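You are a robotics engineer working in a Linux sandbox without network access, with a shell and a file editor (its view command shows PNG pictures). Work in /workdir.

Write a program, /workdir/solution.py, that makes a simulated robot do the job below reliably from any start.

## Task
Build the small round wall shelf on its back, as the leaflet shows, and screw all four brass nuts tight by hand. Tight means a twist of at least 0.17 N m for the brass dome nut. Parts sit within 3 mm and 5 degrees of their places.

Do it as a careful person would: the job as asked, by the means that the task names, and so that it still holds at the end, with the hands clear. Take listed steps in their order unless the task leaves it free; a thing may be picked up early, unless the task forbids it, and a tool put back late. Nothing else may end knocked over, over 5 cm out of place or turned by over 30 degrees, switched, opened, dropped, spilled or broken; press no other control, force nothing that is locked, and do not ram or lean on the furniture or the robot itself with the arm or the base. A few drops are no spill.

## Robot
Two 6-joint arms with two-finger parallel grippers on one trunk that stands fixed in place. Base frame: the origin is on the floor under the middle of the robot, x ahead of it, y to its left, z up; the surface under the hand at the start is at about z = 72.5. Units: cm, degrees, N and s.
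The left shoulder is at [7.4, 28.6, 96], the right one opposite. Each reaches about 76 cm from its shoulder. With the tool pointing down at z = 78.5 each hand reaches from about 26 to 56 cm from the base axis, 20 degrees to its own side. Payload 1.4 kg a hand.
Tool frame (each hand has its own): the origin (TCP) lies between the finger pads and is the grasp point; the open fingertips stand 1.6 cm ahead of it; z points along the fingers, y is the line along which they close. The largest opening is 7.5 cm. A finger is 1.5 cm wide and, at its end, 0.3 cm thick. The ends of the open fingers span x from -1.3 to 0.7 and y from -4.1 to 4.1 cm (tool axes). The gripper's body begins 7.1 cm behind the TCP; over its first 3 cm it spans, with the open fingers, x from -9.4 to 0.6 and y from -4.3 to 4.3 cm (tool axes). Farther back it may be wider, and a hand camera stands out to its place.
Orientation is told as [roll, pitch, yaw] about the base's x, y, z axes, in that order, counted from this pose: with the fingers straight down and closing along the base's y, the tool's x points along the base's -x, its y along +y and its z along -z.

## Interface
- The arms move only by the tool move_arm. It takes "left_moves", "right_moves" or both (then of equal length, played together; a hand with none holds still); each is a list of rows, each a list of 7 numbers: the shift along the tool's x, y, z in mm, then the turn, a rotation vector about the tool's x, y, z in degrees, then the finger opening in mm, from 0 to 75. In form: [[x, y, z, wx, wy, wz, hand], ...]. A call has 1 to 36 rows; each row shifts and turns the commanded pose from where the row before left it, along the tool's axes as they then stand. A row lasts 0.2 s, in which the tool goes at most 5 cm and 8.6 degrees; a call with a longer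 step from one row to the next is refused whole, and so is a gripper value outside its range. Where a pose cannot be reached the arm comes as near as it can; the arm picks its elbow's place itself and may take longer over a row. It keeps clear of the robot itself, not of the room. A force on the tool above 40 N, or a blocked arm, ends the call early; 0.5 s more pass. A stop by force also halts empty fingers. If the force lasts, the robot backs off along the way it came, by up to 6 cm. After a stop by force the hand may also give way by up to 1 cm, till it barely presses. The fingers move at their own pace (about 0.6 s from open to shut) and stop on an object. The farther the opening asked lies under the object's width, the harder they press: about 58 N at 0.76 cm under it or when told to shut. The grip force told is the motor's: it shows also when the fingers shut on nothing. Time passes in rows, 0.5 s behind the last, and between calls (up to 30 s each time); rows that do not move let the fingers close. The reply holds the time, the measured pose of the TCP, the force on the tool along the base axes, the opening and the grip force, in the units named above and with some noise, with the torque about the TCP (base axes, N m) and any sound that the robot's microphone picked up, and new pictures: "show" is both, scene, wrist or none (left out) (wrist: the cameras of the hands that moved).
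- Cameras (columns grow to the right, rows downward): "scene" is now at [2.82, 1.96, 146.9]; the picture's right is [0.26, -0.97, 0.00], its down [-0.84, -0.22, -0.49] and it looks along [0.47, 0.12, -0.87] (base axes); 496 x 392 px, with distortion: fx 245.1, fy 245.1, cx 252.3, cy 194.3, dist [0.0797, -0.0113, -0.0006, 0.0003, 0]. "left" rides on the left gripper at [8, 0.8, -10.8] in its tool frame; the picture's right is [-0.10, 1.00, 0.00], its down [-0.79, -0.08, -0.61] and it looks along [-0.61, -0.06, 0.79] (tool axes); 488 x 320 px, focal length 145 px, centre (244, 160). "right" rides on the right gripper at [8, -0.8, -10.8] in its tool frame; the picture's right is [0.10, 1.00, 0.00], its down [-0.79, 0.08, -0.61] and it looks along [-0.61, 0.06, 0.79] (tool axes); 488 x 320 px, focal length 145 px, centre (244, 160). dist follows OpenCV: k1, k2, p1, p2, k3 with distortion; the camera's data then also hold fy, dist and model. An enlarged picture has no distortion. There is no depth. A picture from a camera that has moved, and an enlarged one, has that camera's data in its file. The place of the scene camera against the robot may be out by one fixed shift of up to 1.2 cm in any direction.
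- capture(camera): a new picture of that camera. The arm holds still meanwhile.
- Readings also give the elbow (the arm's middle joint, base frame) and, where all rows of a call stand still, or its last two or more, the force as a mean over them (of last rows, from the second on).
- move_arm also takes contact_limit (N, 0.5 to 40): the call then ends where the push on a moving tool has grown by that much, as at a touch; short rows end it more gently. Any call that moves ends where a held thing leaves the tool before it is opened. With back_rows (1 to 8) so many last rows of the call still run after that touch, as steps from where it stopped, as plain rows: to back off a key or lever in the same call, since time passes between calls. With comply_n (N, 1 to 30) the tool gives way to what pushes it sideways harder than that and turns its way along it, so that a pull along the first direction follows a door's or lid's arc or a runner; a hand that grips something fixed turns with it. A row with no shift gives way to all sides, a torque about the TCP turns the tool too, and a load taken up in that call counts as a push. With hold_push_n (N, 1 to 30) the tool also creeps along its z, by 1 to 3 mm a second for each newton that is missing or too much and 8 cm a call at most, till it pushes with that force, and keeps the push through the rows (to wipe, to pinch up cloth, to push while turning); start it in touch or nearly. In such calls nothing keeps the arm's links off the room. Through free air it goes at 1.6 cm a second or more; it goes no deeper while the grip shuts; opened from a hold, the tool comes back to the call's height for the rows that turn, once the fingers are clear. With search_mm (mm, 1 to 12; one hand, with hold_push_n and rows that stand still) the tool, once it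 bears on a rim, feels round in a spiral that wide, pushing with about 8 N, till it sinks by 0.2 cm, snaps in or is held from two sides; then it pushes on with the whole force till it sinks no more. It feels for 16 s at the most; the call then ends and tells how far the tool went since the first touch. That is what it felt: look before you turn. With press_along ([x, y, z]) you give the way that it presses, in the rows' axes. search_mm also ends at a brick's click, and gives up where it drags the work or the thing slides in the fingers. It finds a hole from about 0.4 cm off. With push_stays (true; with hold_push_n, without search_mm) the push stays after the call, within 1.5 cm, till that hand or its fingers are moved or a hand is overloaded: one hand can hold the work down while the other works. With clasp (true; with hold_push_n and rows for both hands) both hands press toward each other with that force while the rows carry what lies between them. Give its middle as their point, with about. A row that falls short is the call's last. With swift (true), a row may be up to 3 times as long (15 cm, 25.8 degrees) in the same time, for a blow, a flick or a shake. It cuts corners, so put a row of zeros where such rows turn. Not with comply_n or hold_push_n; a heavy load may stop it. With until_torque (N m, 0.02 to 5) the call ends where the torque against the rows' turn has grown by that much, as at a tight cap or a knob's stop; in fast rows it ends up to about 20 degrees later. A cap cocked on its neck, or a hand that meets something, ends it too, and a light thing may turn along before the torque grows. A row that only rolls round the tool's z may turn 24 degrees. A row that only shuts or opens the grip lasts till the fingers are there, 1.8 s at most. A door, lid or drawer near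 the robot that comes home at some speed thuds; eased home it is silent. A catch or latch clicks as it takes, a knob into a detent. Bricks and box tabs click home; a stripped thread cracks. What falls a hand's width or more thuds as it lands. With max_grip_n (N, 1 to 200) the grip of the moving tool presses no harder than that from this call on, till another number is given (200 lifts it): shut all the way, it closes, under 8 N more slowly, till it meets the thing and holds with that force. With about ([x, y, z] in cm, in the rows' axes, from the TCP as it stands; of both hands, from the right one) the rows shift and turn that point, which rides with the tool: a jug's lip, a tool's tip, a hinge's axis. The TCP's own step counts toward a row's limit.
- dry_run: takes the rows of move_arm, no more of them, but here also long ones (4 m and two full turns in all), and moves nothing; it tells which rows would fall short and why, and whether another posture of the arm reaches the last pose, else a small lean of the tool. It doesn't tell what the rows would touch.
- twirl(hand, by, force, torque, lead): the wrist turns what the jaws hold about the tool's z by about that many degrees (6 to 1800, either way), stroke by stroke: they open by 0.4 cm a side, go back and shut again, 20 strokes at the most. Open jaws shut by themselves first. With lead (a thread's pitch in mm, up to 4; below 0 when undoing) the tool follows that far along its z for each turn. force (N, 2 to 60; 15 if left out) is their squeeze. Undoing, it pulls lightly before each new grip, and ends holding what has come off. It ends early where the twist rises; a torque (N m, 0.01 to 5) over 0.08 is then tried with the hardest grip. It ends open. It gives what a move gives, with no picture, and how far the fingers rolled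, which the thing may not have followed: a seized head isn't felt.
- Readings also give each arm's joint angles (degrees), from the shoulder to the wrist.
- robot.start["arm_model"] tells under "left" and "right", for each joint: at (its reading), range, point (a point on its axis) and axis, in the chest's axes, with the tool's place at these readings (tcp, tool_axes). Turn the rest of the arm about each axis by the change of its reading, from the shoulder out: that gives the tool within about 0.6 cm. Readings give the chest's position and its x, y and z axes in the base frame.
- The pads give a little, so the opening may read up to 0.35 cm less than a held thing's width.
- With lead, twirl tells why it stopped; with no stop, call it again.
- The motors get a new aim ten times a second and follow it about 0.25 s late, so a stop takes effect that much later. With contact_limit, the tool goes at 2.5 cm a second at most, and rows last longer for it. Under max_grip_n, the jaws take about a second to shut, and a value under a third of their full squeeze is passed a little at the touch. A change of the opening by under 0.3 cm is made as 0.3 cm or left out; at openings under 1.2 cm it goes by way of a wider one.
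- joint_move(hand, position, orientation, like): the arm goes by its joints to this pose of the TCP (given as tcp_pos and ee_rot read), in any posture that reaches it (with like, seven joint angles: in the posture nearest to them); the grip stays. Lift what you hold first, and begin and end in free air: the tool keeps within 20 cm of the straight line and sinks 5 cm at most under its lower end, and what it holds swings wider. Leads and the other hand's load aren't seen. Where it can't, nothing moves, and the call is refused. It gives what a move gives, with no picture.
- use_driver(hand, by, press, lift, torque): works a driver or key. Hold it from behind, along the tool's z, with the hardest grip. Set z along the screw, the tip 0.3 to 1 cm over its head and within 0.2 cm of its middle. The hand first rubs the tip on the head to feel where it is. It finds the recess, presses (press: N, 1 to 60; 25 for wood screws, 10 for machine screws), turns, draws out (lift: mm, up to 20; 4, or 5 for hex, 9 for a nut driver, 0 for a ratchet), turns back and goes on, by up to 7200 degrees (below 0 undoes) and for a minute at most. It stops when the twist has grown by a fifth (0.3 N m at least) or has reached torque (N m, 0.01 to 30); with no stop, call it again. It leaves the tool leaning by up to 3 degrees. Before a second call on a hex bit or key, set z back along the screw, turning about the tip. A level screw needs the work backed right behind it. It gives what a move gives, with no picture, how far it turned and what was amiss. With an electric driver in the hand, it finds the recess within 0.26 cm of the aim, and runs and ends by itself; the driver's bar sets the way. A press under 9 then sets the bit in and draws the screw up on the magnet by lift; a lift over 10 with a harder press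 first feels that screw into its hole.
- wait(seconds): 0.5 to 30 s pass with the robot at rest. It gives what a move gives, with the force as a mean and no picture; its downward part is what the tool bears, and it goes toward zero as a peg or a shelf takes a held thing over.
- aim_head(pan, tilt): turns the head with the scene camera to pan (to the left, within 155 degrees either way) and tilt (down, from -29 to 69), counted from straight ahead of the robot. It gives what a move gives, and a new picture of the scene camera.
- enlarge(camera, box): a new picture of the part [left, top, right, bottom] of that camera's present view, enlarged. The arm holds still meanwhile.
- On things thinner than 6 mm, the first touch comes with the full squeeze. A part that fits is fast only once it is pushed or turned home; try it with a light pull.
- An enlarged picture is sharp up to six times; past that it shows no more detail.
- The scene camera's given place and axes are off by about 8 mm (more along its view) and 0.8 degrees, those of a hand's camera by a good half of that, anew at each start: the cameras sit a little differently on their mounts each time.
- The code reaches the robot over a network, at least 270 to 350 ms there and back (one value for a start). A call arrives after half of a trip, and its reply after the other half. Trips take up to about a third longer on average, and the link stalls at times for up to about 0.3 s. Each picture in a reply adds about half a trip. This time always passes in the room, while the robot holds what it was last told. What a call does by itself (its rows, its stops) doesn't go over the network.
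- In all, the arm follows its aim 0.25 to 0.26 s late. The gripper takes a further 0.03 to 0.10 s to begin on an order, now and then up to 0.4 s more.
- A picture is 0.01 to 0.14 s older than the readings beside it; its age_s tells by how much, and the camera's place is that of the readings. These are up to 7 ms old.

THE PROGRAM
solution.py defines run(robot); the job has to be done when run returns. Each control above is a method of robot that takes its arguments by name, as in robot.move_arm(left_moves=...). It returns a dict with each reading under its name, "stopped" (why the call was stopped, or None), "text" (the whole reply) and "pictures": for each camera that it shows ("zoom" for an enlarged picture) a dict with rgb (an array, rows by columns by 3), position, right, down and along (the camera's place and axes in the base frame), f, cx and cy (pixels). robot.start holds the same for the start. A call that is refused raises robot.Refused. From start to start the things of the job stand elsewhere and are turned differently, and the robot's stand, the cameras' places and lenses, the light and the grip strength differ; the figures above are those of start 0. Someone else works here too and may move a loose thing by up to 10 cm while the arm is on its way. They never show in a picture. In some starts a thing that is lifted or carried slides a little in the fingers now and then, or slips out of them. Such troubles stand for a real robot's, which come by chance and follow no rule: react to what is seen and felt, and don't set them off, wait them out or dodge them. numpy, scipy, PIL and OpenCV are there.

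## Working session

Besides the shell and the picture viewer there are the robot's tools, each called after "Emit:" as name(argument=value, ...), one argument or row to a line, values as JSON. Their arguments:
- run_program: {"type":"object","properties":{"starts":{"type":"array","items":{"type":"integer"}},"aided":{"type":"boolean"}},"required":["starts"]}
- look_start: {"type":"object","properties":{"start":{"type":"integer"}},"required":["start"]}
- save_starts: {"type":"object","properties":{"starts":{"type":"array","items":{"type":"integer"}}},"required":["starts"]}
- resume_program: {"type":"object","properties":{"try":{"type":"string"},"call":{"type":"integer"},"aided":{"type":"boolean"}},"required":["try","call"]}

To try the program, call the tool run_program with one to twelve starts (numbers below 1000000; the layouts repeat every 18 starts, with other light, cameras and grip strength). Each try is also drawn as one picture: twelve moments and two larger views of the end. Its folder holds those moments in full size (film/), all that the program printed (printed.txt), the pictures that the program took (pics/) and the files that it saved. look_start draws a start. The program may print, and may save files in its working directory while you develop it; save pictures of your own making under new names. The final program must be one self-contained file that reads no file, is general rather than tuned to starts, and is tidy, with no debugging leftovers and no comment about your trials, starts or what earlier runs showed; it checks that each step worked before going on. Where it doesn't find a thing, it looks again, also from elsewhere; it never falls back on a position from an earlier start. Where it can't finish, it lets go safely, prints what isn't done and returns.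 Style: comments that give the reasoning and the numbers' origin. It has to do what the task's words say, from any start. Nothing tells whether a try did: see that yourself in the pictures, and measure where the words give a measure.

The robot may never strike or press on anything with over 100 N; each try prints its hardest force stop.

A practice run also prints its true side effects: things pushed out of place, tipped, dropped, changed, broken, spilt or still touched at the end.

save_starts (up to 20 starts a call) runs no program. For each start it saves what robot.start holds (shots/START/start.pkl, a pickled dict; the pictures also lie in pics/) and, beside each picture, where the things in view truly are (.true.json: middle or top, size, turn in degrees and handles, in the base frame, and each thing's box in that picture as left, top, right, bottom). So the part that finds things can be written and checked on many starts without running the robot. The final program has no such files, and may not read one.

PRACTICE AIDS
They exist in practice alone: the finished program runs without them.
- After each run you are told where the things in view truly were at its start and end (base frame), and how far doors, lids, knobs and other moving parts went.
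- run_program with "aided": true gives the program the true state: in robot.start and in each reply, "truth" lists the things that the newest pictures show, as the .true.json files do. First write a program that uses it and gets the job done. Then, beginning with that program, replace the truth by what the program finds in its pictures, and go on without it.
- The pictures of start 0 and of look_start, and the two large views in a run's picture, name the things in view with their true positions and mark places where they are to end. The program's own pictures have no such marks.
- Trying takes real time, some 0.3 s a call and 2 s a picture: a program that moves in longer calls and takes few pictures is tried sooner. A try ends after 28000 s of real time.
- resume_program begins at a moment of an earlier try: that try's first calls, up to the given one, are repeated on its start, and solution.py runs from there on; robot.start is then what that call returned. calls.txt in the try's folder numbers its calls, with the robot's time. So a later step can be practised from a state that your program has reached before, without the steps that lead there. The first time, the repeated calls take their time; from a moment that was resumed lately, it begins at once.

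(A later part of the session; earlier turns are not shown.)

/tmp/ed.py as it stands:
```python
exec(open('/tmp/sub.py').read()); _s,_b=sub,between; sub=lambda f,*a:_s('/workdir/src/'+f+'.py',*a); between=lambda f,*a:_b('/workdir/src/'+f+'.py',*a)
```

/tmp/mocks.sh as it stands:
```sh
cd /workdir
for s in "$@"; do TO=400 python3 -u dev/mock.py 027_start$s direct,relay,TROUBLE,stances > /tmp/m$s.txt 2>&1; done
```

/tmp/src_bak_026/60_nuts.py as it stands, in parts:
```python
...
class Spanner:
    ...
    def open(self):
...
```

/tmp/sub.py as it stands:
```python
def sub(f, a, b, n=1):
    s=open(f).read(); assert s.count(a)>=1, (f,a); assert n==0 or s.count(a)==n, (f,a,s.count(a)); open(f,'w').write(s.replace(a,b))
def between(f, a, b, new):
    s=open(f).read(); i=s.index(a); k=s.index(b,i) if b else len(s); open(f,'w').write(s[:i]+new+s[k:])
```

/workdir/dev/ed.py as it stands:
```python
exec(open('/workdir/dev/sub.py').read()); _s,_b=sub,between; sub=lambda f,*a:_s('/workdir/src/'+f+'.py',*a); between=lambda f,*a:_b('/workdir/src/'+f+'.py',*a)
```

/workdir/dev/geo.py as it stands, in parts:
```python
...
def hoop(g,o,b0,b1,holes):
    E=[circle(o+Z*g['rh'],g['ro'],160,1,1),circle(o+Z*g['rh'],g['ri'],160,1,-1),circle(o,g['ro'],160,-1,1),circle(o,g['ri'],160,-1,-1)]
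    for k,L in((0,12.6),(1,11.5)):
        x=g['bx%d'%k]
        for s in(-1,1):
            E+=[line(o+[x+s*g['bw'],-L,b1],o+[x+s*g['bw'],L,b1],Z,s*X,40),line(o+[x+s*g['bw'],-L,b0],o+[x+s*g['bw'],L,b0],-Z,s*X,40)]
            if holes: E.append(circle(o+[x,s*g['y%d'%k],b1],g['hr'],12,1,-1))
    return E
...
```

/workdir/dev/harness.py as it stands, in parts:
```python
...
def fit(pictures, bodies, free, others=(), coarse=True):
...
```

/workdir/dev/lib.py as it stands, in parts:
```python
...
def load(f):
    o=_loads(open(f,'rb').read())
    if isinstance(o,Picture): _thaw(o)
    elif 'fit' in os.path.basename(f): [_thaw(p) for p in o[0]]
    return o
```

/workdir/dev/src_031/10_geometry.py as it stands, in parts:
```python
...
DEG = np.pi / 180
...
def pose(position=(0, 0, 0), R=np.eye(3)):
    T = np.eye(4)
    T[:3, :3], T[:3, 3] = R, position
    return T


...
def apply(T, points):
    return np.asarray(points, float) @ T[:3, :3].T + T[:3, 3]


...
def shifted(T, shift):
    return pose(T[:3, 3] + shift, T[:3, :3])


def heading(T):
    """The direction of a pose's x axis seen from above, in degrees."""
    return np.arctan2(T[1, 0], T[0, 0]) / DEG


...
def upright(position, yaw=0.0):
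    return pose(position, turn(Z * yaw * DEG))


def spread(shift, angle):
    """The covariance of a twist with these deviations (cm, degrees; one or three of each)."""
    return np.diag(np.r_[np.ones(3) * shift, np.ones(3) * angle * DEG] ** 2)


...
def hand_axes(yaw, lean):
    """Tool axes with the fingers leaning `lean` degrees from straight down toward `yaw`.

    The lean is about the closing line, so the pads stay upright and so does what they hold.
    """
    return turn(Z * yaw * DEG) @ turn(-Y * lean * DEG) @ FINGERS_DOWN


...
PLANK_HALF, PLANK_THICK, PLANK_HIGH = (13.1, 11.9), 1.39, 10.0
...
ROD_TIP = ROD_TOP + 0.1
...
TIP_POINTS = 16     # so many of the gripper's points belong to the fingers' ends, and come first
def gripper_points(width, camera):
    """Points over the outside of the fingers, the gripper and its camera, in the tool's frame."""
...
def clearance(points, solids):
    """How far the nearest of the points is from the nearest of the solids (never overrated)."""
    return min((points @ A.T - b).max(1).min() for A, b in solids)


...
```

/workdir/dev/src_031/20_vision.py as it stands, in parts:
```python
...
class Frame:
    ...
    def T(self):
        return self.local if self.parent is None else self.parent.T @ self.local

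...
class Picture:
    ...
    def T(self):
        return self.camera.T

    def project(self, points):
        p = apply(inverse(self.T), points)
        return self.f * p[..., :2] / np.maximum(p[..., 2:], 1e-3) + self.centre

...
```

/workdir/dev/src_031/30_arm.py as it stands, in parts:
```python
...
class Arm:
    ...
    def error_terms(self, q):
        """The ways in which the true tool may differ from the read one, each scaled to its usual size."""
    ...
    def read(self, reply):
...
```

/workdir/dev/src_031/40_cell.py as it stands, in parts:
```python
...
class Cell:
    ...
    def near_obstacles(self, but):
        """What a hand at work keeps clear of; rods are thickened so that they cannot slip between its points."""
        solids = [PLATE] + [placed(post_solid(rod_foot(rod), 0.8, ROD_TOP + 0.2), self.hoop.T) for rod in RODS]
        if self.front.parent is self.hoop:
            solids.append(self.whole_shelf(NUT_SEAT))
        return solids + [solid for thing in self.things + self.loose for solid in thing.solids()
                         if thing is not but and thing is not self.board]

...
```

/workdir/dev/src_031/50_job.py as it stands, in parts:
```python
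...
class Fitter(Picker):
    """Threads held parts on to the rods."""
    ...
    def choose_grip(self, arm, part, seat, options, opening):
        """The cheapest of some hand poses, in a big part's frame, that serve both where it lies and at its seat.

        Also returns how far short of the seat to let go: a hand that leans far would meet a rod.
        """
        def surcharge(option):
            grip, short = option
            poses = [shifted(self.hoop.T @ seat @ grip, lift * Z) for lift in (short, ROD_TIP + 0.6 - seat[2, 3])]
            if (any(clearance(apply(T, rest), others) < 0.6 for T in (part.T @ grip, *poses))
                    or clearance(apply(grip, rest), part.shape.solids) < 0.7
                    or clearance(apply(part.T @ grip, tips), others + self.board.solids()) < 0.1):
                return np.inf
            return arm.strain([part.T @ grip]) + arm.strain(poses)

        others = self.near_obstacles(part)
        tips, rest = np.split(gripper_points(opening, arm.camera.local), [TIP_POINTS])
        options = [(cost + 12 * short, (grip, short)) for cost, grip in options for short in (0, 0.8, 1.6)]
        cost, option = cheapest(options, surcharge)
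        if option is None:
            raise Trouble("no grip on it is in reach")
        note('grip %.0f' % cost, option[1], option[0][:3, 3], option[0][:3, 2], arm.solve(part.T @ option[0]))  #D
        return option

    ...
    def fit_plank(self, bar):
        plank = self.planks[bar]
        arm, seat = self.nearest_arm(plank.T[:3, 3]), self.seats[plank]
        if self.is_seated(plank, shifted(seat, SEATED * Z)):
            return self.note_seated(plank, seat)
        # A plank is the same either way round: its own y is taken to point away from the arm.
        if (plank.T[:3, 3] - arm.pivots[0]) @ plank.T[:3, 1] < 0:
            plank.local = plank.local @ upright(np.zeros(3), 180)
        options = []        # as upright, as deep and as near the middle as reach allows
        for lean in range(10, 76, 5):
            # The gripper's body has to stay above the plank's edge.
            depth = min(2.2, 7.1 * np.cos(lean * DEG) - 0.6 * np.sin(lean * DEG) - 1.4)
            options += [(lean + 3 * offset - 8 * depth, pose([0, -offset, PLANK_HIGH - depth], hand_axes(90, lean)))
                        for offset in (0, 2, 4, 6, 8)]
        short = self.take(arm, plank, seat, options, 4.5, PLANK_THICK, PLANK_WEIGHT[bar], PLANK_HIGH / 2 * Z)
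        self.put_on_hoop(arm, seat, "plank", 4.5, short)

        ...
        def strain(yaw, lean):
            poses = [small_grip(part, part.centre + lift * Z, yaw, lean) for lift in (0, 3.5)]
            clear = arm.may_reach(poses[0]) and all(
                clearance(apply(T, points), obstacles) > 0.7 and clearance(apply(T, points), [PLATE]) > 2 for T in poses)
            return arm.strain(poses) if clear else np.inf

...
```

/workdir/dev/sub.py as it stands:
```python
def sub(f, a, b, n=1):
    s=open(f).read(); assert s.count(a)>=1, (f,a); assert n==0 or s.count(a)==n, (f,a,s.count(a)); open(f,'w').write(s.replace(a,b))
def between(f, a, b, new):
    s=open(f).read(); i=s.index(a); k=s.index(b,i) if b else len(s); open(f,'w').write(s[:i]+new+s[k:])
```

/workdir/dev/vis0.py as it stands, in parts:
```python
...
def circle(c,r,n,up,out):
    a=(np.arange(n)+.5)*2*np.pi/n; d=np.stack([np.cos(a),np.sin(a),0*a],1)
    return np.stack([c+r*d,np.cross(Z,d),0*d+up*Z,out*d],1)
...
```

```bash
cd /workdir; cat dev/lib.py; tail -12 runs/031_start56/notes.txt | cut -c1-200; awk '/CHECKPOINT the far left nut/{f=1} f' runs/031_start70/notes.txt | grep -v "settle\|  step\|fit[0-9]" | head -40 | cut -c1-200
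```

```text
import glob,sys,os
exec(''.join(open(f).read() for f in sorted(glob.glob('/workdir/src/*.py')))+open('/workdir/dev/harness.py').read())
_SAVE=False
def note(*a): print(*a)
def load(f):
    o=_loads(open(f,'rb').read())
    if isinstance(o,Picture): _thaw(o)
    elif 'fit' in os.path.basename(f): [_thaw(p) for p in o[0]]
    return o
[60 58s 99] AGAIN 0.92 [51.16  3.22 73.4 ] -0.40451617865298906 was [51.16  3.23] -0.3825551079912409
[61 58s 100] fit0061_052 0.2s 0.95/1688 0.81/135 0.92/132 0.80/147 0.86/143 | [ 0.    0.01  0.   -0.   -0.    0.02]
[62 58s 101] fit0062_053 0.1s 0.97/837 | [-0.   -0.02 -0.    0.   -0.   -0.  ]
[62 58s 101] AGAIN 0.97 [51.41 37.27 75.14] -0.4134225693691517 was [51.42 37.29] -0.41178828956169505
[63 58s 102] fit0063_054 0.1s 0.99/1815 | [ 0.    0.02  0.    0.   -0.    0.  ]
[64 58s 103] fit0064_055 0.1s 0.95/245 | [-0.03 -0.01  0.   -0.   -0.   -0.07]
[64 58s 103] AGAIN 0.95 [ 50.91 -24.33  73.4 ] -90.46541852284602 was [ 50.95 -24.33] -90.39848400599237
[65 58s 104] fit0065_056 0.1s 0.99/527 | [ 0.04  0.01 -0.   -0.   -0.    0.07]
[66 58s 105] fit0066_057 0.1s 0.97/233 | [ 0.01 -0.02  0.    0.   -0.    0.01]
[66 58s 105] AGAIN 0.97 [ 51.03 -17.86  73.4 ] 89.61003048834979 was [ 51.02 -17.84] 89.60177503441031
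[67 58s 105] fit0067_058 0.1s 0.99/506 | [-0.01  0.02 -0.    0.   -0.   -0.01]
[67 58s 107] TROUBLE the long plank Trouble('no grip on it is in reach') 
[937 2125s 4344] CHECKPOINT the far left nut
[937 2125s 4347] stances left (1, 1) {0: (22, -16, 180), 5: (20, -16, 180), 10: (17, -16, 180), 15: (14, -16, 180), 20: (12, -16, 180), 25: (19, -16, 180), 30: (26, -16, 180)}
[938 2125s 4350] loose n0.64(15.8,-19.9)
[938 2125s 4350] travel left [-57.7  19.   82.   77.   90.  -17. ] room 2.8
[940 2137s 4354] travel right [ 28.85  21.68 131.16  39.01  87.3    7.58] room 3.0
[942 2142s 4360] loose n0.53(17.0,-19.6)
[942 2142s 4362] identify nut 0.95 tilt 34 [ 16.63 -19.76  73.77] [-0.56  0.    0.83]
[943 2142s 4367] loose n1.00(16.6,-19.8)
[943 2142s 4367] travel right [ 26.75   6.67 142.48  28.04  90.49  23.97] room 2.9
[945 2152s 4372] loose n1.00(16.6,-19.8)
[945 2152s 4372] identify nut 0.00 tilt 0 [ 16.64 -19.76  73.88] [0. 0. 1.]
[946 2152s 4375] loose n1.00(16.6,-19.8)
[946 2152s 4375] travel right [-57.7  19.   82.   77.   90.  -17. ] room 3.1
[948 2160s 4380] loose n1.00(16.6,-19.8)
[949 2160s 4381] loose n1.00(16.6,-19.8)
[950 2160s 4383] loose n1.00(16.6,-19.8)
[951 2160s 4384] loose n1.00(16.6,-19.8)
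[952 2160s 4386] loose n1.00(16.6,-19.8)
[952 2160s 4386] travel right [ 38.22  14.86 131.48  30.64  90.32 -11.52] room 2.6
[954 2170s 4391] loose n0.86(16.7,-19.6)
[954 2170s 4391] travel right [ 20.54  16.14 129.07  16.94  90.53  -4.29] room 2.4
[956 2174s 4395] loose n0.86(16.7,-19.6)
[956 2174s 4395] travel right [18.32 40.16 90.92 30.91 90.73 -4.26] room 2.5
[958 2178s 4399] loose n0.86(16.7,-19.6)
[958 2178s 4399] travel right [-57.7  19.   82.   77.   90.  -17. ] room 3.4
[959 2185s 4403] travel left [ 63.72  10.75 109.59  44.88  90.19   2.73] room 2.7
[961 2190s 4407] loose n0.86(16.7,-19.6)
[961 2190s 4407] travel left [-57.7  19.   82.   77.   90.  -17. ] room 2.9
[962 2197s 4412] travel right [45.32 25.24 89.93 46.53 90.25 -4.02] room 2.6
[964 2204s 4417] loose n0.86(16.7,-19.6)
[964 2204s 4417] travel right [-57.7  19.   82.   77.   90.  -17. ] room 2.9
[965 2212s 4422] travel left [35.24 38.69 72.77 38.87 90.74  3.83] room 2.7
[967 2218s 4428] loose n0.86(16.7,-19.6)
[967 2218s 4428] travel left [ 39.53 -20.89 138.74  49.67  98.22  32.84] room 2.7
[969 2224s 4432] loose n0.86(16.7,-19.6)
[969 2224s 4433] travel left [ 22.19   8.44 112.92  44.38  91.01   3.97] room 2.6
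[971 2229s 4437] loose n0.86(16.7,-19.6)
[971 2229s 4437] travel left [16.19 32.81 79.53 53.35 91.1   4.16] room 2.6
[973 2234s 4441] loose n0.86(16.7,-19.6)
[973 2234s 4442] travel left [-18.38  11.55 137.36  32.11  91.51  10.32] room 2.9
```

```bash
cd /workdir; cat > dev/tight.py <<'EOF'
import sys,re,glob
for d in sorted(glob.glob('/workdir/runs/%s_start*'%sys.argv[1])):
    out=[];cur=[];last=None;tot=0;pend=None
    for l in open(d+'/notes.txt'):
        if 'STROKE' in l:
            m=re.search(r'STROKE (\S+) by (\S+)',l); pend=(m[1],float(m[2]),'torque' in l)
        if 'NUT turned' in l:
            m=re.search(r'TRUE yaw (\S+)',l); y=float(m[1]) if m else 0
            if pend and last is not None:
                dy=(last-y+60)%360-60; tot+=dy
                if pend[2] or pend[0]!='0.12': cur.append('%s%s%.0f/%.0f'%('s' if pend[0]=='0.12' else 'T','' if pend[2] else '!',dy,pend[1]))
            elif pend: tot+=pend[1]
            last=y;pend=None
        if 'CHECKPOINT' in l and 'nut' in l or 'CHECKED' in l:
            if cur: out.append(('%.0f '%tot if tot>200 else 'c ')+' '.join(cur))
            cur=[];last=None;tot=0
    print(d[-2:],' | '.join(out))
EOF
python3 dev/tight.py 031
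```

```text
56 
57 2174 s18/18 T7/17 | 2173 s179/179 T16/15 | 2170 s176/176 T12/12 | 2185 s39/37 T5/7 | c T3/3 | c T0/4 | c T3/16
58 2169 s68/68 T10/10 | 2171 s15/15 T9/18 | 2170 s60/59 T10/11 | 2175 s15/14 T3/10 | c T2/4 | c T1/13 | c T6/5
61 2171 s25/25 T8/24 | 2172 s18/17 T13/21 | 2172 s9/9 T8/9 | 2171 s9/8 T2/5 | c T0/8 | c T2/21 | c T3/25
62 2171 s176/176 T16/16 | 2172 s177/177 T19/19 | 2167 s164/163 T11/31
64 2170 s25/24 T9/27 | 2170 s23/23 T11/26 | 2171 s177/177 T13/13 | 2175 s14/14 T5/12 | c T3/3 | c T2/26 | c T4/27
65 2173 s14/14 T5/11 | 2191 s21/21 T11/23 | 2181 s26/26 T15/15 | 2173 s7/6 T6/6 | c T2/2 | c T0/19 | c T2/9
66 2172 s25/25 T10/26 | 2168 s60/60 T11/16 | 2167 s7/7 T5/17 | 2176 s15/15 T5/12 | c T5/20 | c T3/17 | c T5/28
67 2172 s64/64 T14/14 | 2169 s4/4 T7/7
69 2174 s19/19 T7/16 | 2169 s177/176 T11/11 | 2170 s165/166 T12/35 | 2171 s69/69 T7/18 | c T3/3 | c T5/4 | c T4/18
70 2163 s84/81 T16/14 | 2160 s164/163 T14/35 | 2173 s12/11 T4/7
71 2171 s9/13 T12/13 | 2170 s26/26 T10/26 | 2171 s162/163 T17/36
```

```bash
cd /workdir; cat > dev/t_rod.py <<'EOF'
exec(open('/workdir/dev/lib.py').read())
import re
for d in sorted(glob.glob('/workdir/runs/031_start*')):
    L=open(d+'/notes.txt').read().splitlines()
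    k=[i for i,l in enumerate(L) if 'CHECKPOINT the front hoop' in l]
    if not k: continue
    st=0
    for l in L[k[0]:]:
        if 'in hand' in l: st=1; first=None; dips=[]
        elif st and ' fit' in l and first is None and l.count('/')>8: first=re.search(r'fit\d+_\d+',l)[0]
        elif st and ' DIP ' in l:
            m=re.search(r'push (\d+) \[(.*?)\] rel \[(.*?)\]',l); dips.append((float(m[2]),[float(x) for x in m[3].split()][:2]))
        elif st and 'STROKE' in l:
            st=0
            pics,bodies,free,others,coarse=load(d+'/'+first+'.pkl')
            fit(pics,bodies,free,others,coarse)
            nut=free[1]; hoop=free[2]
            rods=[b for b in bodies if b.parent is hoop and b.shape.posts and not isinstance(b,SmallPart)]
            rod=min(rods,key=lambda r:np.linalg.norm((apply(r.T,r.shape.posts[0][0])-nut.centre)[:2]))
            rod.cov=spread([0.1,0.1,0.02],1e-3)
            r=fit(pics[:2],[rod],[rod],others+[nut],False)
            print(d[-2:],first,'%.2f/%d'%r[rod],'rod off',rod.local[:3,3],'sd',np.sqrt(np.diag(rod.cov))[:2],'dips',dips[-1], 'n',len(dips))
EOF
time python3 dev/t_rod.py
```

```text
57 fit0492_190 0.71/72 rod off [-0.03  0.04  0.  ] sd [0.02 0.02] dips (0.31, [-0.02, -0.01]) n 1
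57 fit0663_212 0.61/36 rod off [-0.03  0.06  0.  ] sd [0.02 0.03] dips (0.4, [-0.09, 0.02]) n 1
57 fit0834_239 0.54/72 rod off [ 0.03  0.04 -0.  ] sd [0.02 0.03] dips (0.33, [0.02, 0.04]) n 1
57 fit0983_260 0.53/36 rod off [0.   0.02 0.  ] sd [0.02 0.03] dips (0.17, [0.0, -0.04]) n 2
58 fit0429_177 0.69/36 rod off [0.   0.01 0.  ] sd [0.02 0.04] dips (0.32, [-0.02, -0.03]) n 1
58 fit0615_202 0.64/36 rod off [-0.05  0.02  0.  ] sd [0.03 0.02] dips (0.35, [-0.08, -0.01]) n 5
58 fit0818_234 0.61/36 rod off [0.05 0.05 0.01] sd [0.02 0.05] dips (0.31, [0.09, 0.18]) n 2
58 fit1047_270 0.65/23 rod off [0.01 0.   0.  ] sd [0.02 0.04] dips (0.27, [-0.0, -0.02]) n 2
61 fit0513_240 0.69/36 rod off [-0.04  0.05  0.  ] sd [0.02 0.03] dips (0.19, [0.02, -0.06]) n 2
61 fit0678_263 0.61/36 rod off [-0.05  0.04  0.  ] sd [0.03 0.02] dips (0.29, [-0.04, 0.02]) n 1
61 fit0895_303 0.69/48 rod off [ 0.   -0.03 -0.  ] sd [0.02 0.03] dips (0.3, [0.05, 0.08]) n 1
61 fit1076_331 0.50/30 rod off [-0.02 -0.04 -0.  ] sd [0.03 0.04] dips (0.23, [-0.05, -0.02]) n 2
62 fit0438_165 0.57/72 rod off [ 0.02 -0.04  0.  ] sd [0.02 0.02] dips (0.31, [-0.06, -0.02]) n 1
62 fit0619_199 0.75/36 rod off [-0.06  0.09  0.  ] sd [0.02 0.02] dips (0.13, [0.01, -0.09]) n 2
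62 fit0661_216 0.64/36 rod off [-0.06  0.06  0.  ] sd [0.02 0.03] dips (0.28, [-0.01, -0.01]) n 1
62 fit0884_338 0.79/72 rod off [0.04 0.04 0.  ] sd [0.02 0.02] dips (0.34, [0.04, 0.01]) n 1
64 fit0436_142 0.61/36 rod off [-0.07  0.03  0.  ] sd [0.02 0.03] dips (0.32, [-0.07, -0.0]) n 1
64 fit0618_169 0.69/36 rod off [-0.08  0.06  0.  ] sd [0.03 0.02] dips (0.25, [-0.06, 0.02]) n 2
64 fit0811_204 0.53/36 rod off [-0.02 -0.09 -0.01] sd [0.02 0.04] dips (0.31, [0.02, 0.14]) n 3
64 fit1022_237 0.61/18 rod off [-0.04 -0.07 -0.  ] sd [0.03 0.03] dips (0.19, [-0.04, -0.05]) n 2
65 fit0466_181 0.69/36 rod off [-0.08  0.01  0.  ] sd [0.02 0.03] dips (0.32, [-0.09, -0.03]) n 1
65 fit0638_203 0.69/36 rod off [ 0.01 -0.01 -0.  ] sd [0.02 0.02] dips (0.2, [-0.09, 0.0]) n 2
65 fit0803_228 0.50/42 rod off [ 0.04 -0.02 -0.  ] sd [0.02 0.03] dips (0.26, [0.09, -0.09]) n 2
65 fit1058_259 0.61/36 rod off [-0.    0.05  0.  ] sd [0.02 0.02] dips (0.25, [0.07, 0.04]) n 2
66 fit0496_172 0.64/69 rod off [0.02 0.   0.  ] sd [0.02 0.03] dips (0.33, [0.07, 0.04]) n 1
66 fit0772_206 0.69/67 rod off [0.01 0.03 0.  ] sd [0.02 0.03] dips (0.31, [0.02, -0.01]) n 1
66 fit0979_239 0.54/69 rod off [0.04 0.02 0.  ] sd [0.03 0.03] dips (0.27, [-0.02, 0.06]) n 2
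66 fit1227_275 0.68/72 rod off [-0.01  0.03  0.  ] sd [0.02 0.03] dips (0.3, [-0.05, -0.02]) n 1
67 fit0447_159 0.55/66 rod off [0.03 0.06 0.  ] sd [0.02 0.02] dips (0.28, [0.04, -0.05]) n 1
67 fit0641_184 0.64/36 rod off [-0.04 -0.    0.  ] sd [0.03 0.03] dips (0.24, [-0.05, -0.1]) n 2
67 fit0798_246 0.50/20 rod off [-0.08  0.07  0.  ] sd [0.03 0.03] dips (0.28, [0.04, -0.03]) n 1
67 fit0962_270 0.58/36 rod off [-0.04 -0.1  -0.01] sd [0.03 0.04] dips (0.21, [0.04, 0.12]) n 2
69 fit0472_197 0.81/36 rod off [-0.04  0.05  0.  ] sd [0.02 0.03] dips (0.3, [-0.03, 0.0]) n 1
69 fit0650_221 0.67/36 rod off [-0.03  0.04  0.  ] sd [0.02 0.02] dips (0.31, [-0.03, 0.0]) n 1
69 fit0818_248 0.61/36 rod off [0.03 0.07 0.01] sd [0.02 0.04] dips (0.34, [0.04, 0.09]) n 2
69 fit1001_280 0.69/36 rod off [-0.05  0.05  0.  ] sd [0.03 0.02] dips (0.35, [-0.07, 0.05]) n 1
70 fit0427_168 0.69/48 rod off [ 0.01 -0.02  0.  ] sd [0.02 0.02] dips (0.33, [-0.0, -0.04]) n 1
70 fit0622_193 0.56/36 rod off [-0.03 -0.    0.  ] sd [0.03 0.02] dips (0.35, [-0.07, 0.0]) n 1
70 fit0784_216 0.72/36 rod off [ 0.   -0.08 -0.01] sd [0.02 0.04] dips (0.28, [0.01, 0.01]) n 1
71 fit0519_193 0.60/72 rod off [ 0.   -0.02  0.  ] sd [0.01 0.02] dips (0.3, [-0.03, -0.01]) n 1
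71 fit0755_222 0.69/36 rod off [-0.03  0.01  0.  ] sd [0.03 0.03] dips (0.31, [-0.05, 0.02]) n 1
71 fit0917_246 0.81/36 rod off [-0.04 -0.08 -0.01] sd [0.03 0.05] dips (0.14, [0.04, 0.18]) n 2
71 fit0983_274 0.32/72 rod off [-0.02  0.   -0.  ] sd [0.02 0.03] dips (0.33, [0.04, 0.03]) n 1
real	0m36.940s
user	0m45.132s
sys	0m0.425s
```

```bash
cd /workdir; ls runs/031_start56/ck*; grep -h " grip [0-9]" runs/031_start*/notes.txt | cut -c1-160 | awk '{print}' | head -70; cat > dev/t_56.py <<'EOF'
exec(open('/workdir/dev/lib.py').read())
j,_=load('/workdir/runs/031_start56/ck0026.pkl')
plank=j.planks[0]; seat=j.seats[plank]
print(plank.T[:3,3],heading(plank.T),j.hoop.T[:3,3],heading(j.hoop.T))
for arm in j.arms:
  print(arm.side,arm.pivots[0],arm.pivots[1],'err',(arm.error_terms(arm.q)@arm.error))
arm=j.right
if (plank.T[:3, 3] - arm.pivots[0]) @ plank.T[:3, 1] < 0: plank.local = plank.local @ upright(np.zeros(3), 180)
others=j.near_obstacles(plank)
tips,rest=np.split(gripper_points(3.5,arm.camera.local),[TIP_POINTS])
for lean in range(30,91,5):
    depth=min(2.2,7.1*np.cos(lean*DEG)-0.6*np.sin(lean*DEG)-1.4)
    row=[]
    for off in (0,2,4,6,8):
        g=pose([0,-off,PLANK_HIGH-depth],hand_axes(90,lean))
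        P=[shifted(j.hoop.T@seat@g,l*Z) for l in (0,0.8,1.6,ROD_TIP+0.6-seat[2,3])]
        row.append('%4.0f %4.0f %4.0f c%4.1f %4.1f %4.1f s%3.1f'%(arm.strain([plank.T@g]),arm.strain(P[:1]),arm.strain(P[3:]),*[clearance(apply(T,rest),others) for T in P[:3]],clearance(apply(g,rest),plank.shape.solids)))
    print(lean,'%.1f'%depth,' | '.join(row))
EOF
python3 dev/t_56.py
```

```text
runs/031_start56/ck0017.pkl
runs/031_start56/ck0021.pkl
runs/031_start56/ck0026.pkl
[26 49s 49] grip 25 0 [ 0.  -2.   7.8] [ 0.    0.57 -0.82] [ 13.14  10.52 141.11  -5.59  96.61   7.91]
[29 53s 56] grip 25 0 [ 0.  -2.   7.8] [ 0.    0.57 -0.82] [ 13.4   10.44 141.29  -5.28  96.98   8.25]
[26 49s 51] grip 25 0 [ 0.  -2.   7.8] [ 0.    0.5  -0.87] [ 24.38   9.54 139.83   7.93 101.36  21.95]
[29 54s 58] grip 25 0 [ 0.  -2.   7.8] [ 0.    0.5  -0.87] [ 24.28  10.19 139.22   8.17 101.71  21.76]
[78 122s 161] grip 2 0 [0.  0.  7.8] [ 0.    0.34 -0.94] [ 30.66  24.66 116.02  27.51  99.91  29.64]
[81 130s 168] grip 2 0 [0.  0.  7.8] [ 0.    0.34 -0.94] [ 30.75  24.67 116.01  27.62  99.97  29.61]
[358 591s 909] grip 1 0 [ 5.   -0.08  1.2 ] [ 0.  0. -1.] [ -13.46   35.81  111.11   34.08   90.36 -105.2 ]
[361 600s 917] grip 1 0 [ 5.   -0.08  1.2 ] [ 0.  0. -1.] [ -13.3    36.58  109.93   35.55   90.72 -104.89]
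[26 49s 46] grip 21 0 [ 0.  -2.   7.8] [ 0.    0.5  -0.87] [ 25.58   6.82 142.91   3.   100.62  22.  ]
[29 54s 52] grip 22 0 [ 0.  -2.   7.8] [ 0.    0.42 -0.91] [ 23.92   9.08 138.7    9.79  98.02  21.51]
[401 673s 1055] grip 2 0 [ 5.   -0.18  1.19] [-0.    0.09 -1.  ] [ -12.23   34.23  116.28   26.29   93.79 -103.65]
[406 691s 1068] grip 2 0 [ 5.   -0.18  1.19] [-0.    0.09 -1.  ] [ -11.87   34.21  114.99   27.89   94.33 -103.59]
[26 50s 49] grip 25 0 [ 0.  -2.   7.8] [ 0.    0.5  -0.87] [ 13.13  11.21 136.97   1.05  94.39   9.14]
[29 55s 55] grip 24 0 [ 0.  -2.   7.8] [ 0.    0.5  -0.87] [ 12.35  10.76 137.99   0.73  94.2    8.43]
[26 51s 50] grip 22 0 [ 0.  -2.   7.8] [ 0.    0.42 -0.91] [ 26.65   7.51 139.17   9.06 102.37  27.03]
[29 56s 55] grip 20 0 [ 0.  -2.   7.8] [ 0.    0.42 -0.91] [ 26.01   7.81 139.46   8.82 102.21  26.31]
[346 578s 935] grip 2 0 [ 5.   -0.18  1.19] [-0.    0.09 -1.  ] [ -11.66   32.11  118.27   25.15   95.36 -103.7 ]
[351 596s 949] grip 2 0 [ 5.   -0.18  1.19] [-0.    0.09 -1.  ] [ -11.44   32.54  117.45   25.58   95.78 -103.67]
[26 49s 51] grip 103 1.6 [ 0.   -2.    9.54] [ 0.    0.94 -0.34] [ 21.31  30.24 142.22 -61.14 108.97   7.06]
[29 55s 57] grip 102 1.6 [ 0.   -2.    8.94] [ 0.    0.91 -0.42] [ 20.78  28.27 139.84 -50.9  108.3    8.37]
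[78 123s 162] grip 26 0 [0.  0.  7.8] [ 0.    0.64 -0.77] [ 25.55  34.66 105.85   2.72 105.58  19.34]
[81 131s 169] grip 25 0 [0.  0.  7.8] [ 0.    0.64 -0.77] [ 25.68  34.79 106.01   2.53 105.78  19.29]
[382 607s 956] grip 1 0 [-7.   -0.08  1.2 ] [ 0.  0. -1.] [ -13.16   38.5   105.86   33.48   89.36 -104.  ]
[385 616s 968] grip 2 0 [-7.   -0.08  1.2 ] [ 0.  0. -1.] [ -13.27   38.56  105.34   33.98   90.   -104.26]
[26 51s 47] grip 32 0 [ 0.  -2.   7.8] [ 0.    0.64 -0.77] [ 25.54  10.48 143.25 -13.28 105.91  18.47]
[29 56s 54] grip 32 0 [ 0.  -2.   7.8] [ 0.    0.64 -0.77] [ 25.36  10.3  143.92 -13.23 105.88  18.33]
[88 146s 181] grip 2 0 [0.  0.  7.8] [ 0.    0.34 -0.94] [ 29.55  26.68 111.    22.14  99.47  26.2 ]
[91 153s 187] grip 2 0 [0.  0.  7.8] [ 0.    0.34 -0.94] [ 29.48  26.93 110.96  22.25  99.61  26.12]
[26 51s 44] grip 11 0 [ 0.  -2.   7.8] [ 0.    0.34 -0.94] [ 14.91   8.25 137.47  15.02  96.02  15.57]
[29 55s 49] grip 9 0 [ 0.  -2.   7.8] [ 0.    0.34 -0.94] [ 14.26   8.73 137.45  15.09  95.92  14.86]
[26 52s 54] grip 32 0 [ 0.  -2.   7.8] [ 0.    0.57 -0.82] [ 39.85   8.56 140.99  -1.09 111.93  30.66]
[29 57s 61] grip 32 0 [ 0.  -2.   7.8] [ 0.    0.57 -0.82] [ 39.63   8.45 141.59  -0.8  112.03  30.35]
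[85 143s 207] grip 7 0 [0.  0.  7.8] [ 0.    0.42 -0.91] [ 43.08  22.49 117.91  17.61 107.32  36.26]
[88 150s 213] grip 7 0 [0.  0.  7.8] [ 0.    0.42 -0.91] [ 43.04  22.52 118.02  17.56 107.28  36.14]
[365 682s 1039] grip 5 0 [ 5.   -0.28  1.18] [-0.    0.17 -0.98] [ -16.42   37.72  110.96   29.26  100.91 -104.56]
[368 692s 1048] grip 4 0 [ 5.   -0.28  1.18] [-0.    0.17 -0.98] [ -16.51   37.59  111.     29.16  101.67 -103.49]
[26 50s 53] grip 43 0 [0.   0.   7.82] [ 0.    0.82 -0.57] [ 23.06  21.13 142.87 -39.53 108.39  12.43]
[29 55s 60] grip 42 0 [0.   0.   7.82] [ 0.    0.82 -0.57] [ 22.53  20.83 143.33 -39.64 108.06  12.14]
[129 195s 344] grip 12 0 [0.  0.  7.8] [ 0.    0.5  -0.87] [ 28.01  28.14 111.52   9.92 103.46  23.46]
[132 204s 355] grip 12 0 [0.  0.  7.8] [ 0.    0.5  -0.87] [ 28.08  28.21 111.65   9.8  103.57  23.44]
[430 727s 1168] grip 1 0 [5.   0.23 1.2 ] [ 0.   -0.26 -0.97] [ -17.9    52.93   77.45   50.66   73.88 -108.52]Traceback (most recent call last):
  File "/workdir/dev/t_56.py", line 2, in <module>
    j,_=load('/workdir/runs/031_start56/ck0026.pkl')
        ~~~~^^^^^^^^^^^^^^^^^^^^^^^^^^^^^^^^^^^^^^^^
  File "<string>", line 6, in load
  File "<string>", line 2378, in _loads
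AttributeError: Can't get attribute 'Refused' on <module '__main__' from '/workdir/dev/t_56.py'>
```

```bash
cd /workdir; echo 'class Refused(Exception): pass' >> dev/lib.py; python3 dev/t_56.py
```

```text
[ 50.95 -24.33  73.4 ] 89.59221671811507 [51.16  3.23 73.4 ] -0.3674164811615467
left [ 6.   29.99 91.91] [ 7.39 28.55 96.  ] err [ 0.65  0.26  0.6   0.06  0.01 -0.04]
right [  6.   -30.01  91.91] [  7.97 -29.65  96.  ] err [ 0.03 -0.27  0.66  0.05 -0.03 -0.06]
30 2.2    0  inf  inf c-0.0  0.2  0.2 s1.3 |    0  inf  inf c 1.1  1.5  1.5 s1.3 |    0  inf  inf c 2.4  2.4  2.4 s2.6 |    0  inf  inf c 0.8  1.6  2.4 s2.6 |    0  inf  inf c 0.8  1.6  2.4 s2.6
35 2.2    0  inf  inf c 0.1  0.1  0.3 s0.2 |    0  inf  inf c 1.4  1.4  1.7 s1.0 |    0  inf  inf c 1.9  1.9  2.1 s2.5 |    0  inf  inf c 0.5  1.3  2.1 s2.6 |    0   26  inf c 0.6  1.3  2.1 s2.6
40 2.2    0  inf  inf c 0.0  0.0  0.3 s-0.1 |    0  inf  inf c 1.8  1.8  1.8 s0.9 |    0  inf  inf c 1.3  1.4  1.7 s2.5 |    0   22  inf c 0.1  0.9  1.7 s2.6 |    0   16  inf c 0.1  0.9  1.7 s2.6
45 2.2    0  inf  inf c 0.3  0.3  0.3 s-0.1 |    0   26  inf c 1.7  1.7  2.1 s0.9 |    0   18  inf c 0.9  1.0  1.1 s2.4 |    0   12  inf c-0.5  0.2  0.8 s2.4 |    0    9  inf c-0.1 -0.1  0.6 s2.4
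50 2.2    0   21  inf c 0.5  0.5  0.5 s-0.1 |    0   14  inf c 1.2  1.2  1.9 s1.2 |    0    9  inf c 0.3  0.6  0.7 s1.9 |    0    6  inf c-0.6 -0.6 -0.3 s1.9 |    5    3  inf c-0.1 -0.1 -0.1 s1.9
55 2.2    0   11  inf c 0.5  0.5  0.5 s-0.1 |    0    6  inf c 0.7  0.7  1.3 s1.2 |    0    3  inf c-0.2  0.3  0.3 s1.4 |    4    0  inf c-0.6 -0.6 -0.6 s1.4 |    9    0  inf c-0.2 -0.2 -0.2 s1.4
60 1.6    0    4  inf c 0.3  0.3  0.3 s-0.1 |    0    0  inf c 0.4  0.4  1.1 s1.0 |    3    0   26 c 0.0  0.0  0.2 s1.4 |    8    0   22 c-0.7 -0.7 -0.7 s1.4 |   13    0   20 c-0.4 -0.4 -0.4 s1.4
65 1.1    0    0   21 c 0.0  0.0  0.0 s-0.1 |    2    0   17 c 0.0  0.2  1.0 s0.7 |    7    0   14 c-0.2 -0.2  0.2 s1.4 |   11    0   12 c-0.6 -0.6 -0.4 s1.4 |   16    0   11 c-0.6 -0.6 -0.6 s1.6
70 0.5    0    0    9 c-0.2 -0.2 -0.2 s-0.2 |    5    0    6 c-0.2  0.0  0.8 s0.3 |   10    0    5 c-0.4 -0.4  0.2 s1.4 |   14    0    4 c-0.5 -0.5 -0.5 s1.4 |   19    0    4 c-0.7 -0.7 -0.7 s1.8
75 -0.1    2    0    0 c-0.3 -0.1 -0.1 s-0.2 |    7    0    0 c-0.4 -0.1  0.7 s-0.1 |   14    0    0 c-0.6 -0.6  0.2 s1.4 |   25    0    0 c-0.2 -0.2 -0.2 s1.4 |   37    0    0 c-0.5 -0.5 -0.5 s1.9
80 -0.8   13    0    0 c-0.5 -0.1 -0.1 s-0.3 |   25    0    0 c-0.5 -0.3  0.5 s-0.1 |  inf    0    0 c-0.6 -0.6  0.2 s1.2 |  inf    0    0 c 0.3  0.3  0.3 s1.4 |  inf    3    3 c-0.6 -0.6 -0.6 s2.0
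85 -1.4  inf    0    0 c-0.6 -0.3 -0.2 s-0.3 |  inf    0    0 c-0.6 -0.4 -0.0 s-0.2 |  inf    1    1 c-0.7 -0.6  0.2 s0.6 |  inf    5    5 c 0.6  0.6  0.8 s1.4 |  inf    9    9 c-0.4 -0.4 -0.4 s2.1
90 -2.0  inf    0    0 c-0.5 -0.5 -0.4 s-0.3 |  inf    0    0 c-0.5 -0.5 -0.1 s-0.2 |  inf    4    4 c-0.6 -0.6  0.2 s-0.1 |  inf    8    8 c 0.9  0.9  0.9 s1.4 |  inf   12   12 c-0.5 -0.5 -0.5 s2.0
```

```bash
cd /workdir; cat dev/mock.py dev/mocks.sh; ls shots | tr '\n' ' '; for s in 56 57 58 61 62 64 65 66 67 69 70 71; do echo -n "$s $((s%18)) "; python3 - <<EOF
exec(open('/workdir/dev/lib.py').read())
j,_=load(sorted(glob.glob('/workdir/runs/031_start$s/ck*.pkl'))[2]); print(j.hoop.T[:2,3],'%.1f'%heading(j.hoop.T),*[(a.error_terms(a.q)@a.error)[:3] for a in j.arms])
EOF
done
```

```text
"""mock.py RUNDIR : the whole job with ideal joints and no pictures"""
exec(open('/workdir/dev/lib.py').read())
import json,time,faulthandler; faulthandler.dump_traceback_later(int(os.environ.get("TO",400)),exit=True)
import pickle
lay=int(sys.argv[1])%18; seed=int(sys.argv[1])//18
class R:
    class Refused(Exception): pass
    start=pickle.load(open('/workdir/shots/%d/start.pkl'%lay,'rb'))
j=Job(R()); TH={}
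for f in glob.glob('/workdir/shots/%d/pics/*.true.json'%lay):
    for x in json.load(open(f))['things']: TH[x['name']]=x
xc,yc=TH['back hoop']['centre'][:2]
j.hoop=j.add(hoop_shape(False),pose([xc,yc,BOARD_Z]),sliding(.1,.1))
for rod in RODS: j.add(rod_shape(rod),np.eye(4),parent=j.hoop)
j.front=j.add(hoop_shape(True),pose([xc,yc+34,BOARD_Z+FRONT_HOOP_REST]),sliding(.1,.1))
j.board=j.add(board_shape(),pose([xc,yc+4,BOARD_Z])); j.add(blocks_shape(),np.eye(4),parent=j.board)
j.planks=[j.add(plank_shape(b),upright([xc,yc-dy,BOARD_Z],90),sliding(.1,.1)) for b,dy in ((0,27.5),(1,21))]
j.seats={p:pose([x,0,PLANK_SEAT]) for p,x in zip(j.planks,BAR_X)}; j.seats[j.front]=pose(FRONT_SEAT*Z)
for a in j.arms:
    if seed: a.error=0.8*np.random.default_rng(int(sys.argv[1])+len(a.side)).standard_normal(len(a.error))
    a.q=a.command=PARKED; a.adrift=False; a.update_tool()
V=sys.argv[2].split(',') if len(sys.argv)>2 else ['direct','relay','TROUBLE','stances','PRESS ','grip ']
def note(*a):
    if any((str(a[0])+' ').startswith(v) for v in V): print('  ',*a)
def checkpoint(j,n): print(n,'%.0fs'%(time.time()-T0))
T0=time.time()
parts={}
for f in glob.glob('/workdir/shots/%d/pics/*.true.json'%lay):
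    for x in json.load(open(f))['things']:
        k='nut' if 'nut' in x['name'] else 'spacer' if 'spacer' in x['name'] else None
        if k:
            Rm=turn(Z*(180 if 20<x['tilt']<60 else x['yaw'])*DEG)@turn(Y*x['tilt']*DEG); p=SmallPart(k,pose(np.array(x['centre'])-(0.85 if k=='nut' else .5)*Rm[:,2],Rm),spread(.1,1)); parts[tuple(x['centre'])]=p
j.loose=list(parts.values())
for k in ('nut','spacer'):
    n=0
    while sum(p.kind==k for p in j.loose)<4: j.loose.append(SmallPart(k,pose(apply(j.board.T,[-6+4*n,-42-3*(k=='nut'),0])),spread(.1,1))); n+=1
S={'w':1.0,'min':99}
def play(a,commands,**o):
    for c in commands:
        if a.guard_room(c)<S['min']: S['min']=a.guard_room(c); S['at']=(a.side,c,apply(a.chain(c)[0],a.camera.local[:3,3]))
    a.command=commands[-1]; a.q=commands[-1]-a.load_torque(a.q)/STIFFNESS-a.bias
    a.width=a.opening if a.opening>0 else (a.held_width if a.held is not None else S['w']); a.moment=np.zeros(3); a.update_tool()
    sp=S.get('sp'); a.stopped=''
    if sp and a.opening==0 and sp.height<NUT_SEAT+.02 and 'until_torque' in o: a.adrift=True; a.stopped='torque'; return False
    return True
Arm.play=play
def jump(a,q): a.q=a.command=q; a.adrift=False; a.bias=np.zeros(6); a.update_tool()
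Arm.jump=jump
_g=Arm.grip
def grip(a,part,width,*r): S['w']=width; return _g(a,part,width,*r)
Arm.grip=grip

_s=Spanner.take_hold
def shut(s,y): S['sp']=s; S['w']=2.3; _s(s,y)
Spanner.take_hold=shut
Cell.photo=lambda *a,**k:None
Cell.look=lambda *a,**k:True
Cell.note_loose=lambda *a,**k:None
Cell.find_again=lambda s:None
Cell.identify=lambda s,p,g:(setattr(g,'cov',spread(.1,1)),g)[1]
N={'n':0}
def gauge(s,arm):
    if arm.held is None:
        N['n']+=1
        s.front.parent=None; s.front.local=s.hoop.T@twisted(s.seats[s.front],np.array([0,0,.5,.02,.01,0])*max(0,1-N['n']/6))
Fitter.gauge_front=gauge
def shows(s,kind,rod,h):
    p=SmallPart(kind,pose(rod_foot(rod)+h[0]*Z),spread(.1,1)); p.parent=s.hoop; return p
Fitter.shows_at=shows
ASTRAY=1.0; ATTEMPTS=1; SLACK=999; j.done=0
if 'NORUN' not in os.environ:
  print('LEFT',j.build(),'least camera room',S['min'],S['at']); j.clear_hands()
cd /workdir; export OMP_NUM_THREADS=1 OPENBLAS_NUM_THREADS=1
for s in "$@"; do TO=400 python3 -u dev/mock.py $s direct,relay,TROUBLE,stances > /tmp/mk/$s.txt 2>&1; done
0 1 10 11 12 13 14 15 16 17 2 3 4 5 6 7 8 9 56 2 [51.16  3.23] -0.4 [0.65 0.26 0.6 ] [ 0.03 -0.27  0.66]
57 3 [39.15  3.3 ] 0.3 [-1.36 -1.54  0.56] [-1.65 -0.8   0.22]
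58 4 [35.19  9.08] 0.0 [-0.5   0.55  0.64] [-1.11  1.25  1.31]
61 7 [35.43  7.94] 0.0 [ 0.   -1.52  0.59] [-0.11 -1.28  0.27]
62 8 [41.56  4.91] 0.2 [0.37 1.5  0.53] [ 1.03  0.48 -0.27]
64 10 [35.3   9.72] 0.9 [-0.51 -0.65  0.62] [ 0.11 -0.11 -0.44]
65 11 [36.01  0.5 ] 0.5 [-0.33  1.17  0.79] [ 0.59  0.88 -0.36]
66 12 [52.07  7.78] 0.1 [ 1.62 -1.37  0.25] [ 1.3  -1.27  0.05]
67 13 [40.17  8.36] -0.1 [ 0.05 -0.01  0.74] [-0.36 -1.58 -0.76]
69 15 [35.88  5.13] 0.9 [-0.06  0.37  0.45] [0.29 0.95 0.09]
70 16 [34.93 14.43] -0.4 [-0.18  0.6   0.46] [-0.49 -1.04 -1.01]
71 17 [44.66  9.8 ] -0.2 [-0.53 -0.35  0.47] [-0.73 -0.14 -0.79]
```

```bash
cd /workdir; python3 - <<'EOF'
exec(open('/workdir/dev/ed.py').read())
sub('50_job','for short in (0, 0.8, 1.6)]','for short in (0, 0.8, 1.6, 2.4)]')
sub('50_job','for offset in (0, 2, 4, 6, 8)]','for offset in (0, 2, 3, 4, 5, 6, 8)]')
EOF
cat > dev/t_56.py <<'EOF'
exec(open('/workdir/dev/lib.py').read())
import time
class Stop(Exception): pass
def take(self, arm, part, seat, options, opening,*a):
    self.choose_grip(arm,part,seat,options,opening-1); raise Stop()
Fitter.take=take
for dx,dy in ((0,0),(0.7,0),(0.7,1),(1.5,1),(1.5,2),(2,3),(0,3)):
    j,_=load('/workdir/runs/031_start56/ck0026.pkl')
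    for f in (j.hoop,j.board,j.front,*j.planks): f.local=shifted(f.local,[dx,dy,0])
    t=time.time(); print(dx,dy,end=' ')
    try: j.fit_plank(0)
    except Stop: pass
    except Trouble as e: print(e)
    print('   %.1fs'%(time.time()-t))
EOF
python3 dev/t_56.py
```

```text
0 0 grip 104 1.6 [ 0.   -3.    8.94] [ 0.    0.91 -0.42] [ 12.39  26.1  144.44 -53.32 100.8    1.9 ]
   3.1s
0.7 0 grip 110 1.6 [ 0.   -3.    8.94] [ 0.    0.91 -0.42] [ 12.11  26.9  142.77 -52.46 100.55   1.77]
   3.0s
0.7 1 grip 111 1.6 [ 0.   -3.    8.94] [ 0.    0.91 -0.42] [ 13.92  27.12 142.2  -51.94 102.19   2.57]
   2.9s
1.5 1 grip 126 2.4 [ 0.   -3.    9.54] [ 0.    0.94 -0.34] [ 13.98  29.8  143.13 -60.71 102.72   1.44]
   2.8s
1.5 2 grip 127 2.4 [ 0.   -3.   10.14] [ 0.    0.97 -0.26] [ 16.18  32.53 144.75 -70.07 105.23   0.86]
   2.7s
2 3 grip 130 2.4 [ 0.   -3.   10.14] [ 0.    0.97 -0.26] [ 17.69  33.16 142.87 -68.68 106.7    1.29]
   2.5s
0 3 grip 108 1.6 [ 0.   -3.    8.94] [ 0.    0.91 -0.42] [ 17.82  26.87 142.46 -51.49 105.72   4.34]
   2.7s
```

```bash
cd /workdir; awk '/CHECKPOINT the far left nut/{f=1} f' runs/031_start71/notes.txt | grep "identify\|relay\|width\|direct" | head -14 | cut -c1-200;  awk '/CHECKPOINT the far left nut/{f=1} f' runs/031_start71/notes.txt | grep loose | head -30 | cut -c1-160 | uniq -f3; awk '/TROUBLE the far left nut/{f=1} f' runs/031_start67/notes.txt | grep "identify\|relay\|width\|direct\|loose" | head -24 | cut -c1-200 | uniq -f3
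```

```text
[1132 2374s 4586] identify nut 0.21 tilt 38 [58.67 11.74 74.47] [0.61 0.11 0.79]
[1135 2384s 4598] identify nut 0.40 tilt 35 [36.02 21.39 74.55] [-0.56 -0.11  0.82]
[1144 2403s 4619] identify nut 0.39 tilt 52 [48.61 23.45 74.85] [ 0.77 -0.17  0.61]
[1176 2493s 4699] identify nut 0.63 tilt 90 [36.   21.06 74.64] [-0.58  0.82 -0.  ]
[1179 2504s 4712] identify nut 0.46 tilt 90 [36.62 21.34 75.88] [ 0.88  0.48 -0.  ]
[1211 2595s 4815] identify nut 0.31 tilt 91 [35.22 21.6  75.87] [ 0.62 -0.79 -0.01]
[1243 2685s 4916] identify nut 0.28 tilt 90 [47.79 23.67 74.64] [0.35 0.94 0.  ]
[1275 2775s 5018] identify nut 0.59 tilt 90 [35.83 20.96 75.88] [ 0.55 -0.83  0.  ]
[1307 2866s 5118] identify nut 0.28 tilt 25 [47.7  23.62 74.76] [-0.3  -0.29  0.91]
[1339 2957s 5230] identify nut 0.22 tilt 38 [24.25 26.67 73.74] [ 0.62 -0.07  0.79]
[1371 3047s 5329] identify nut 0.50 tilt 90 [36.36 21.8  77.12] [ 0.85  0.53 -0.  ]
[1403 3140s 5416] identify nut 0.23 tilt 47 [24.39 26.93 73.74] [0.74 0.03 0.68]
[1435 3230s 5503] identify nut 0.38 tilt 54 [48.54 23.47 74.78] [ 0.8  -0.16  0.58]
[1467 3324s 5592] identify nut 0.56 tilt 63 [23.99 -7.87 73.61] [0.89 0.02 0.46]
[1128 2355s 4572] loose n0.49(59.1,11.4) n0.46(36.4,20.9)
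[1132 2374s 4583] loose n0.46(36.4,20.9)
[1140 2393s 4607] loose n0.47(47.8,23.4) n0.46(36.4,20.9)
[1150 2412s 4629] loose n0.45(47.8,23.4) n0.46(36.4,20.9)
[1177 2493s 4704] loose n0.45(47.8,23.4) n1.00(36.0,21.1)
[999 2109s 4120] loose
```

```bash
cd /workdir; for s in 57 58 61 64 65 66 67 69 70; do grep -h identify runs/031_start$s/notes.txt | head -16; done | awk '{print $5,$6,$7,$8}' | sort -k2 -n | head -14 | tr '\n' ';'; echo; grep -h "in hand" runs/031_start*/notes.txt | sed 's/.*height//' | awk '{print $1}' | sort -n | uniq -c | tr '\n' ';'; echo; grep -h -B3 "in hand" runs/031_start*/notes.txt | grep -c "fit0"; grep -h -c "in hand" runs/031_start*/notes.txt | paste -sd+ | bc; grep -h SHOWS runs/031_start*/notes.txt | awk '{print $5,$8}' | sort -k2 -n | tr '\n' ';'
```

```text
nut 0.00 tilt 0;spacer 0.00 tilt 0;spacer 0.00 tilt 0;spacer 0.66 tilt 5;spacer 0.67 tilt 4;nut 0.78 tilt 0;nut 0.79 tilt 0;nut 0.83 tilt 0;nut 0.83 tilt 0;nut 0.83 tilt 0;nut 0.83 tilt 0;nut 0.83 tilt 27;spacer 0.84 tilt 90;nut 0.85 tilt 0;
      1 -0.30;      1 -0.19;      1 -0.13;      1 -0.04;      1 -0.03;      3 -0.02;      5 -0.01;      3 -0.00;      3 0.00;     11 0.01;      9 0.02;     11 0.03;     14 0.04;     10 0.05;     16 0.06;     10 0.07;      8 0.08;      3 0.09;      2 0.10;      4 0.11;      1 0.13;      1 0.41;      1 0.43;      1 0.60;
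114
nut 0.00;nut 0.00;nut 0.00;nut 0.00;nut 0.00;nut 0.00;nut 0.00;nut 0.00;nut 0.00;nut 0.00;nut 0.00;nut 0.00;nut 0.00;nut 0.00;nut 0.14;nut 0.18;nut 0.20;nut 0.23;nut 0.24;nut 0.25;nut 0.25;nut 0.25;nut 0.25;nut 0.25;nut 0.26;nut 0.28;nut 0.31;nut 0.75;nut 0.78;nut 0.81;nut 0.82;nut 0.83;nut 0.84;nut 0.85;nut 0.85;nut 0.86;nut 0.86;nut 0.86;nut 0.89;nut 0.91;nut 0.92;nut 0.92;nut 0.94;nut 0.94;nut 0.94;nut 0.94;nut 0.94;nut 0.95;bash: bc: command not found
```

```bash
cd /workdir; python3 - <<'EOF'
exec(open('/workdir/dev/lib.py').read())
ims=[]
for n in (938,942,945):
    p=load('/workdir/runs/031_start70/pic%04d.pkl'%n); im=p.image.astype(np.uint8)[...,::-1].copy(); print(n,p.T[:3,3],p.T[:3,2])
    for z,c in ((79.5,(0,0,255)),(86,(0,255,0))):
        for y in np.arange(-40,0,0.5):
            u=p.project(np.array([[16.4,y,z]]))[0]
            if abs(u).max()<2000: cv2.circle(im,(int(u[0]),int(u[1])),1,c,-1)
    ims.append(np.pad(im,((0,392-im.shape[0]),(0,0),(0,0))))
cv2.imwrite('/workdir/dev/m.png',np.hstack(ims))
EOF
```

```text
938 [  4.32   1.3  145.63] [ 0.55  0.05 -0.83]
942 [ 16.29 -21.57  91.34] [ 0.34  0.14 -0.93]
945 [ 14.23 -19.61  90.77] [ 0.61  0.03 -0.79]
```

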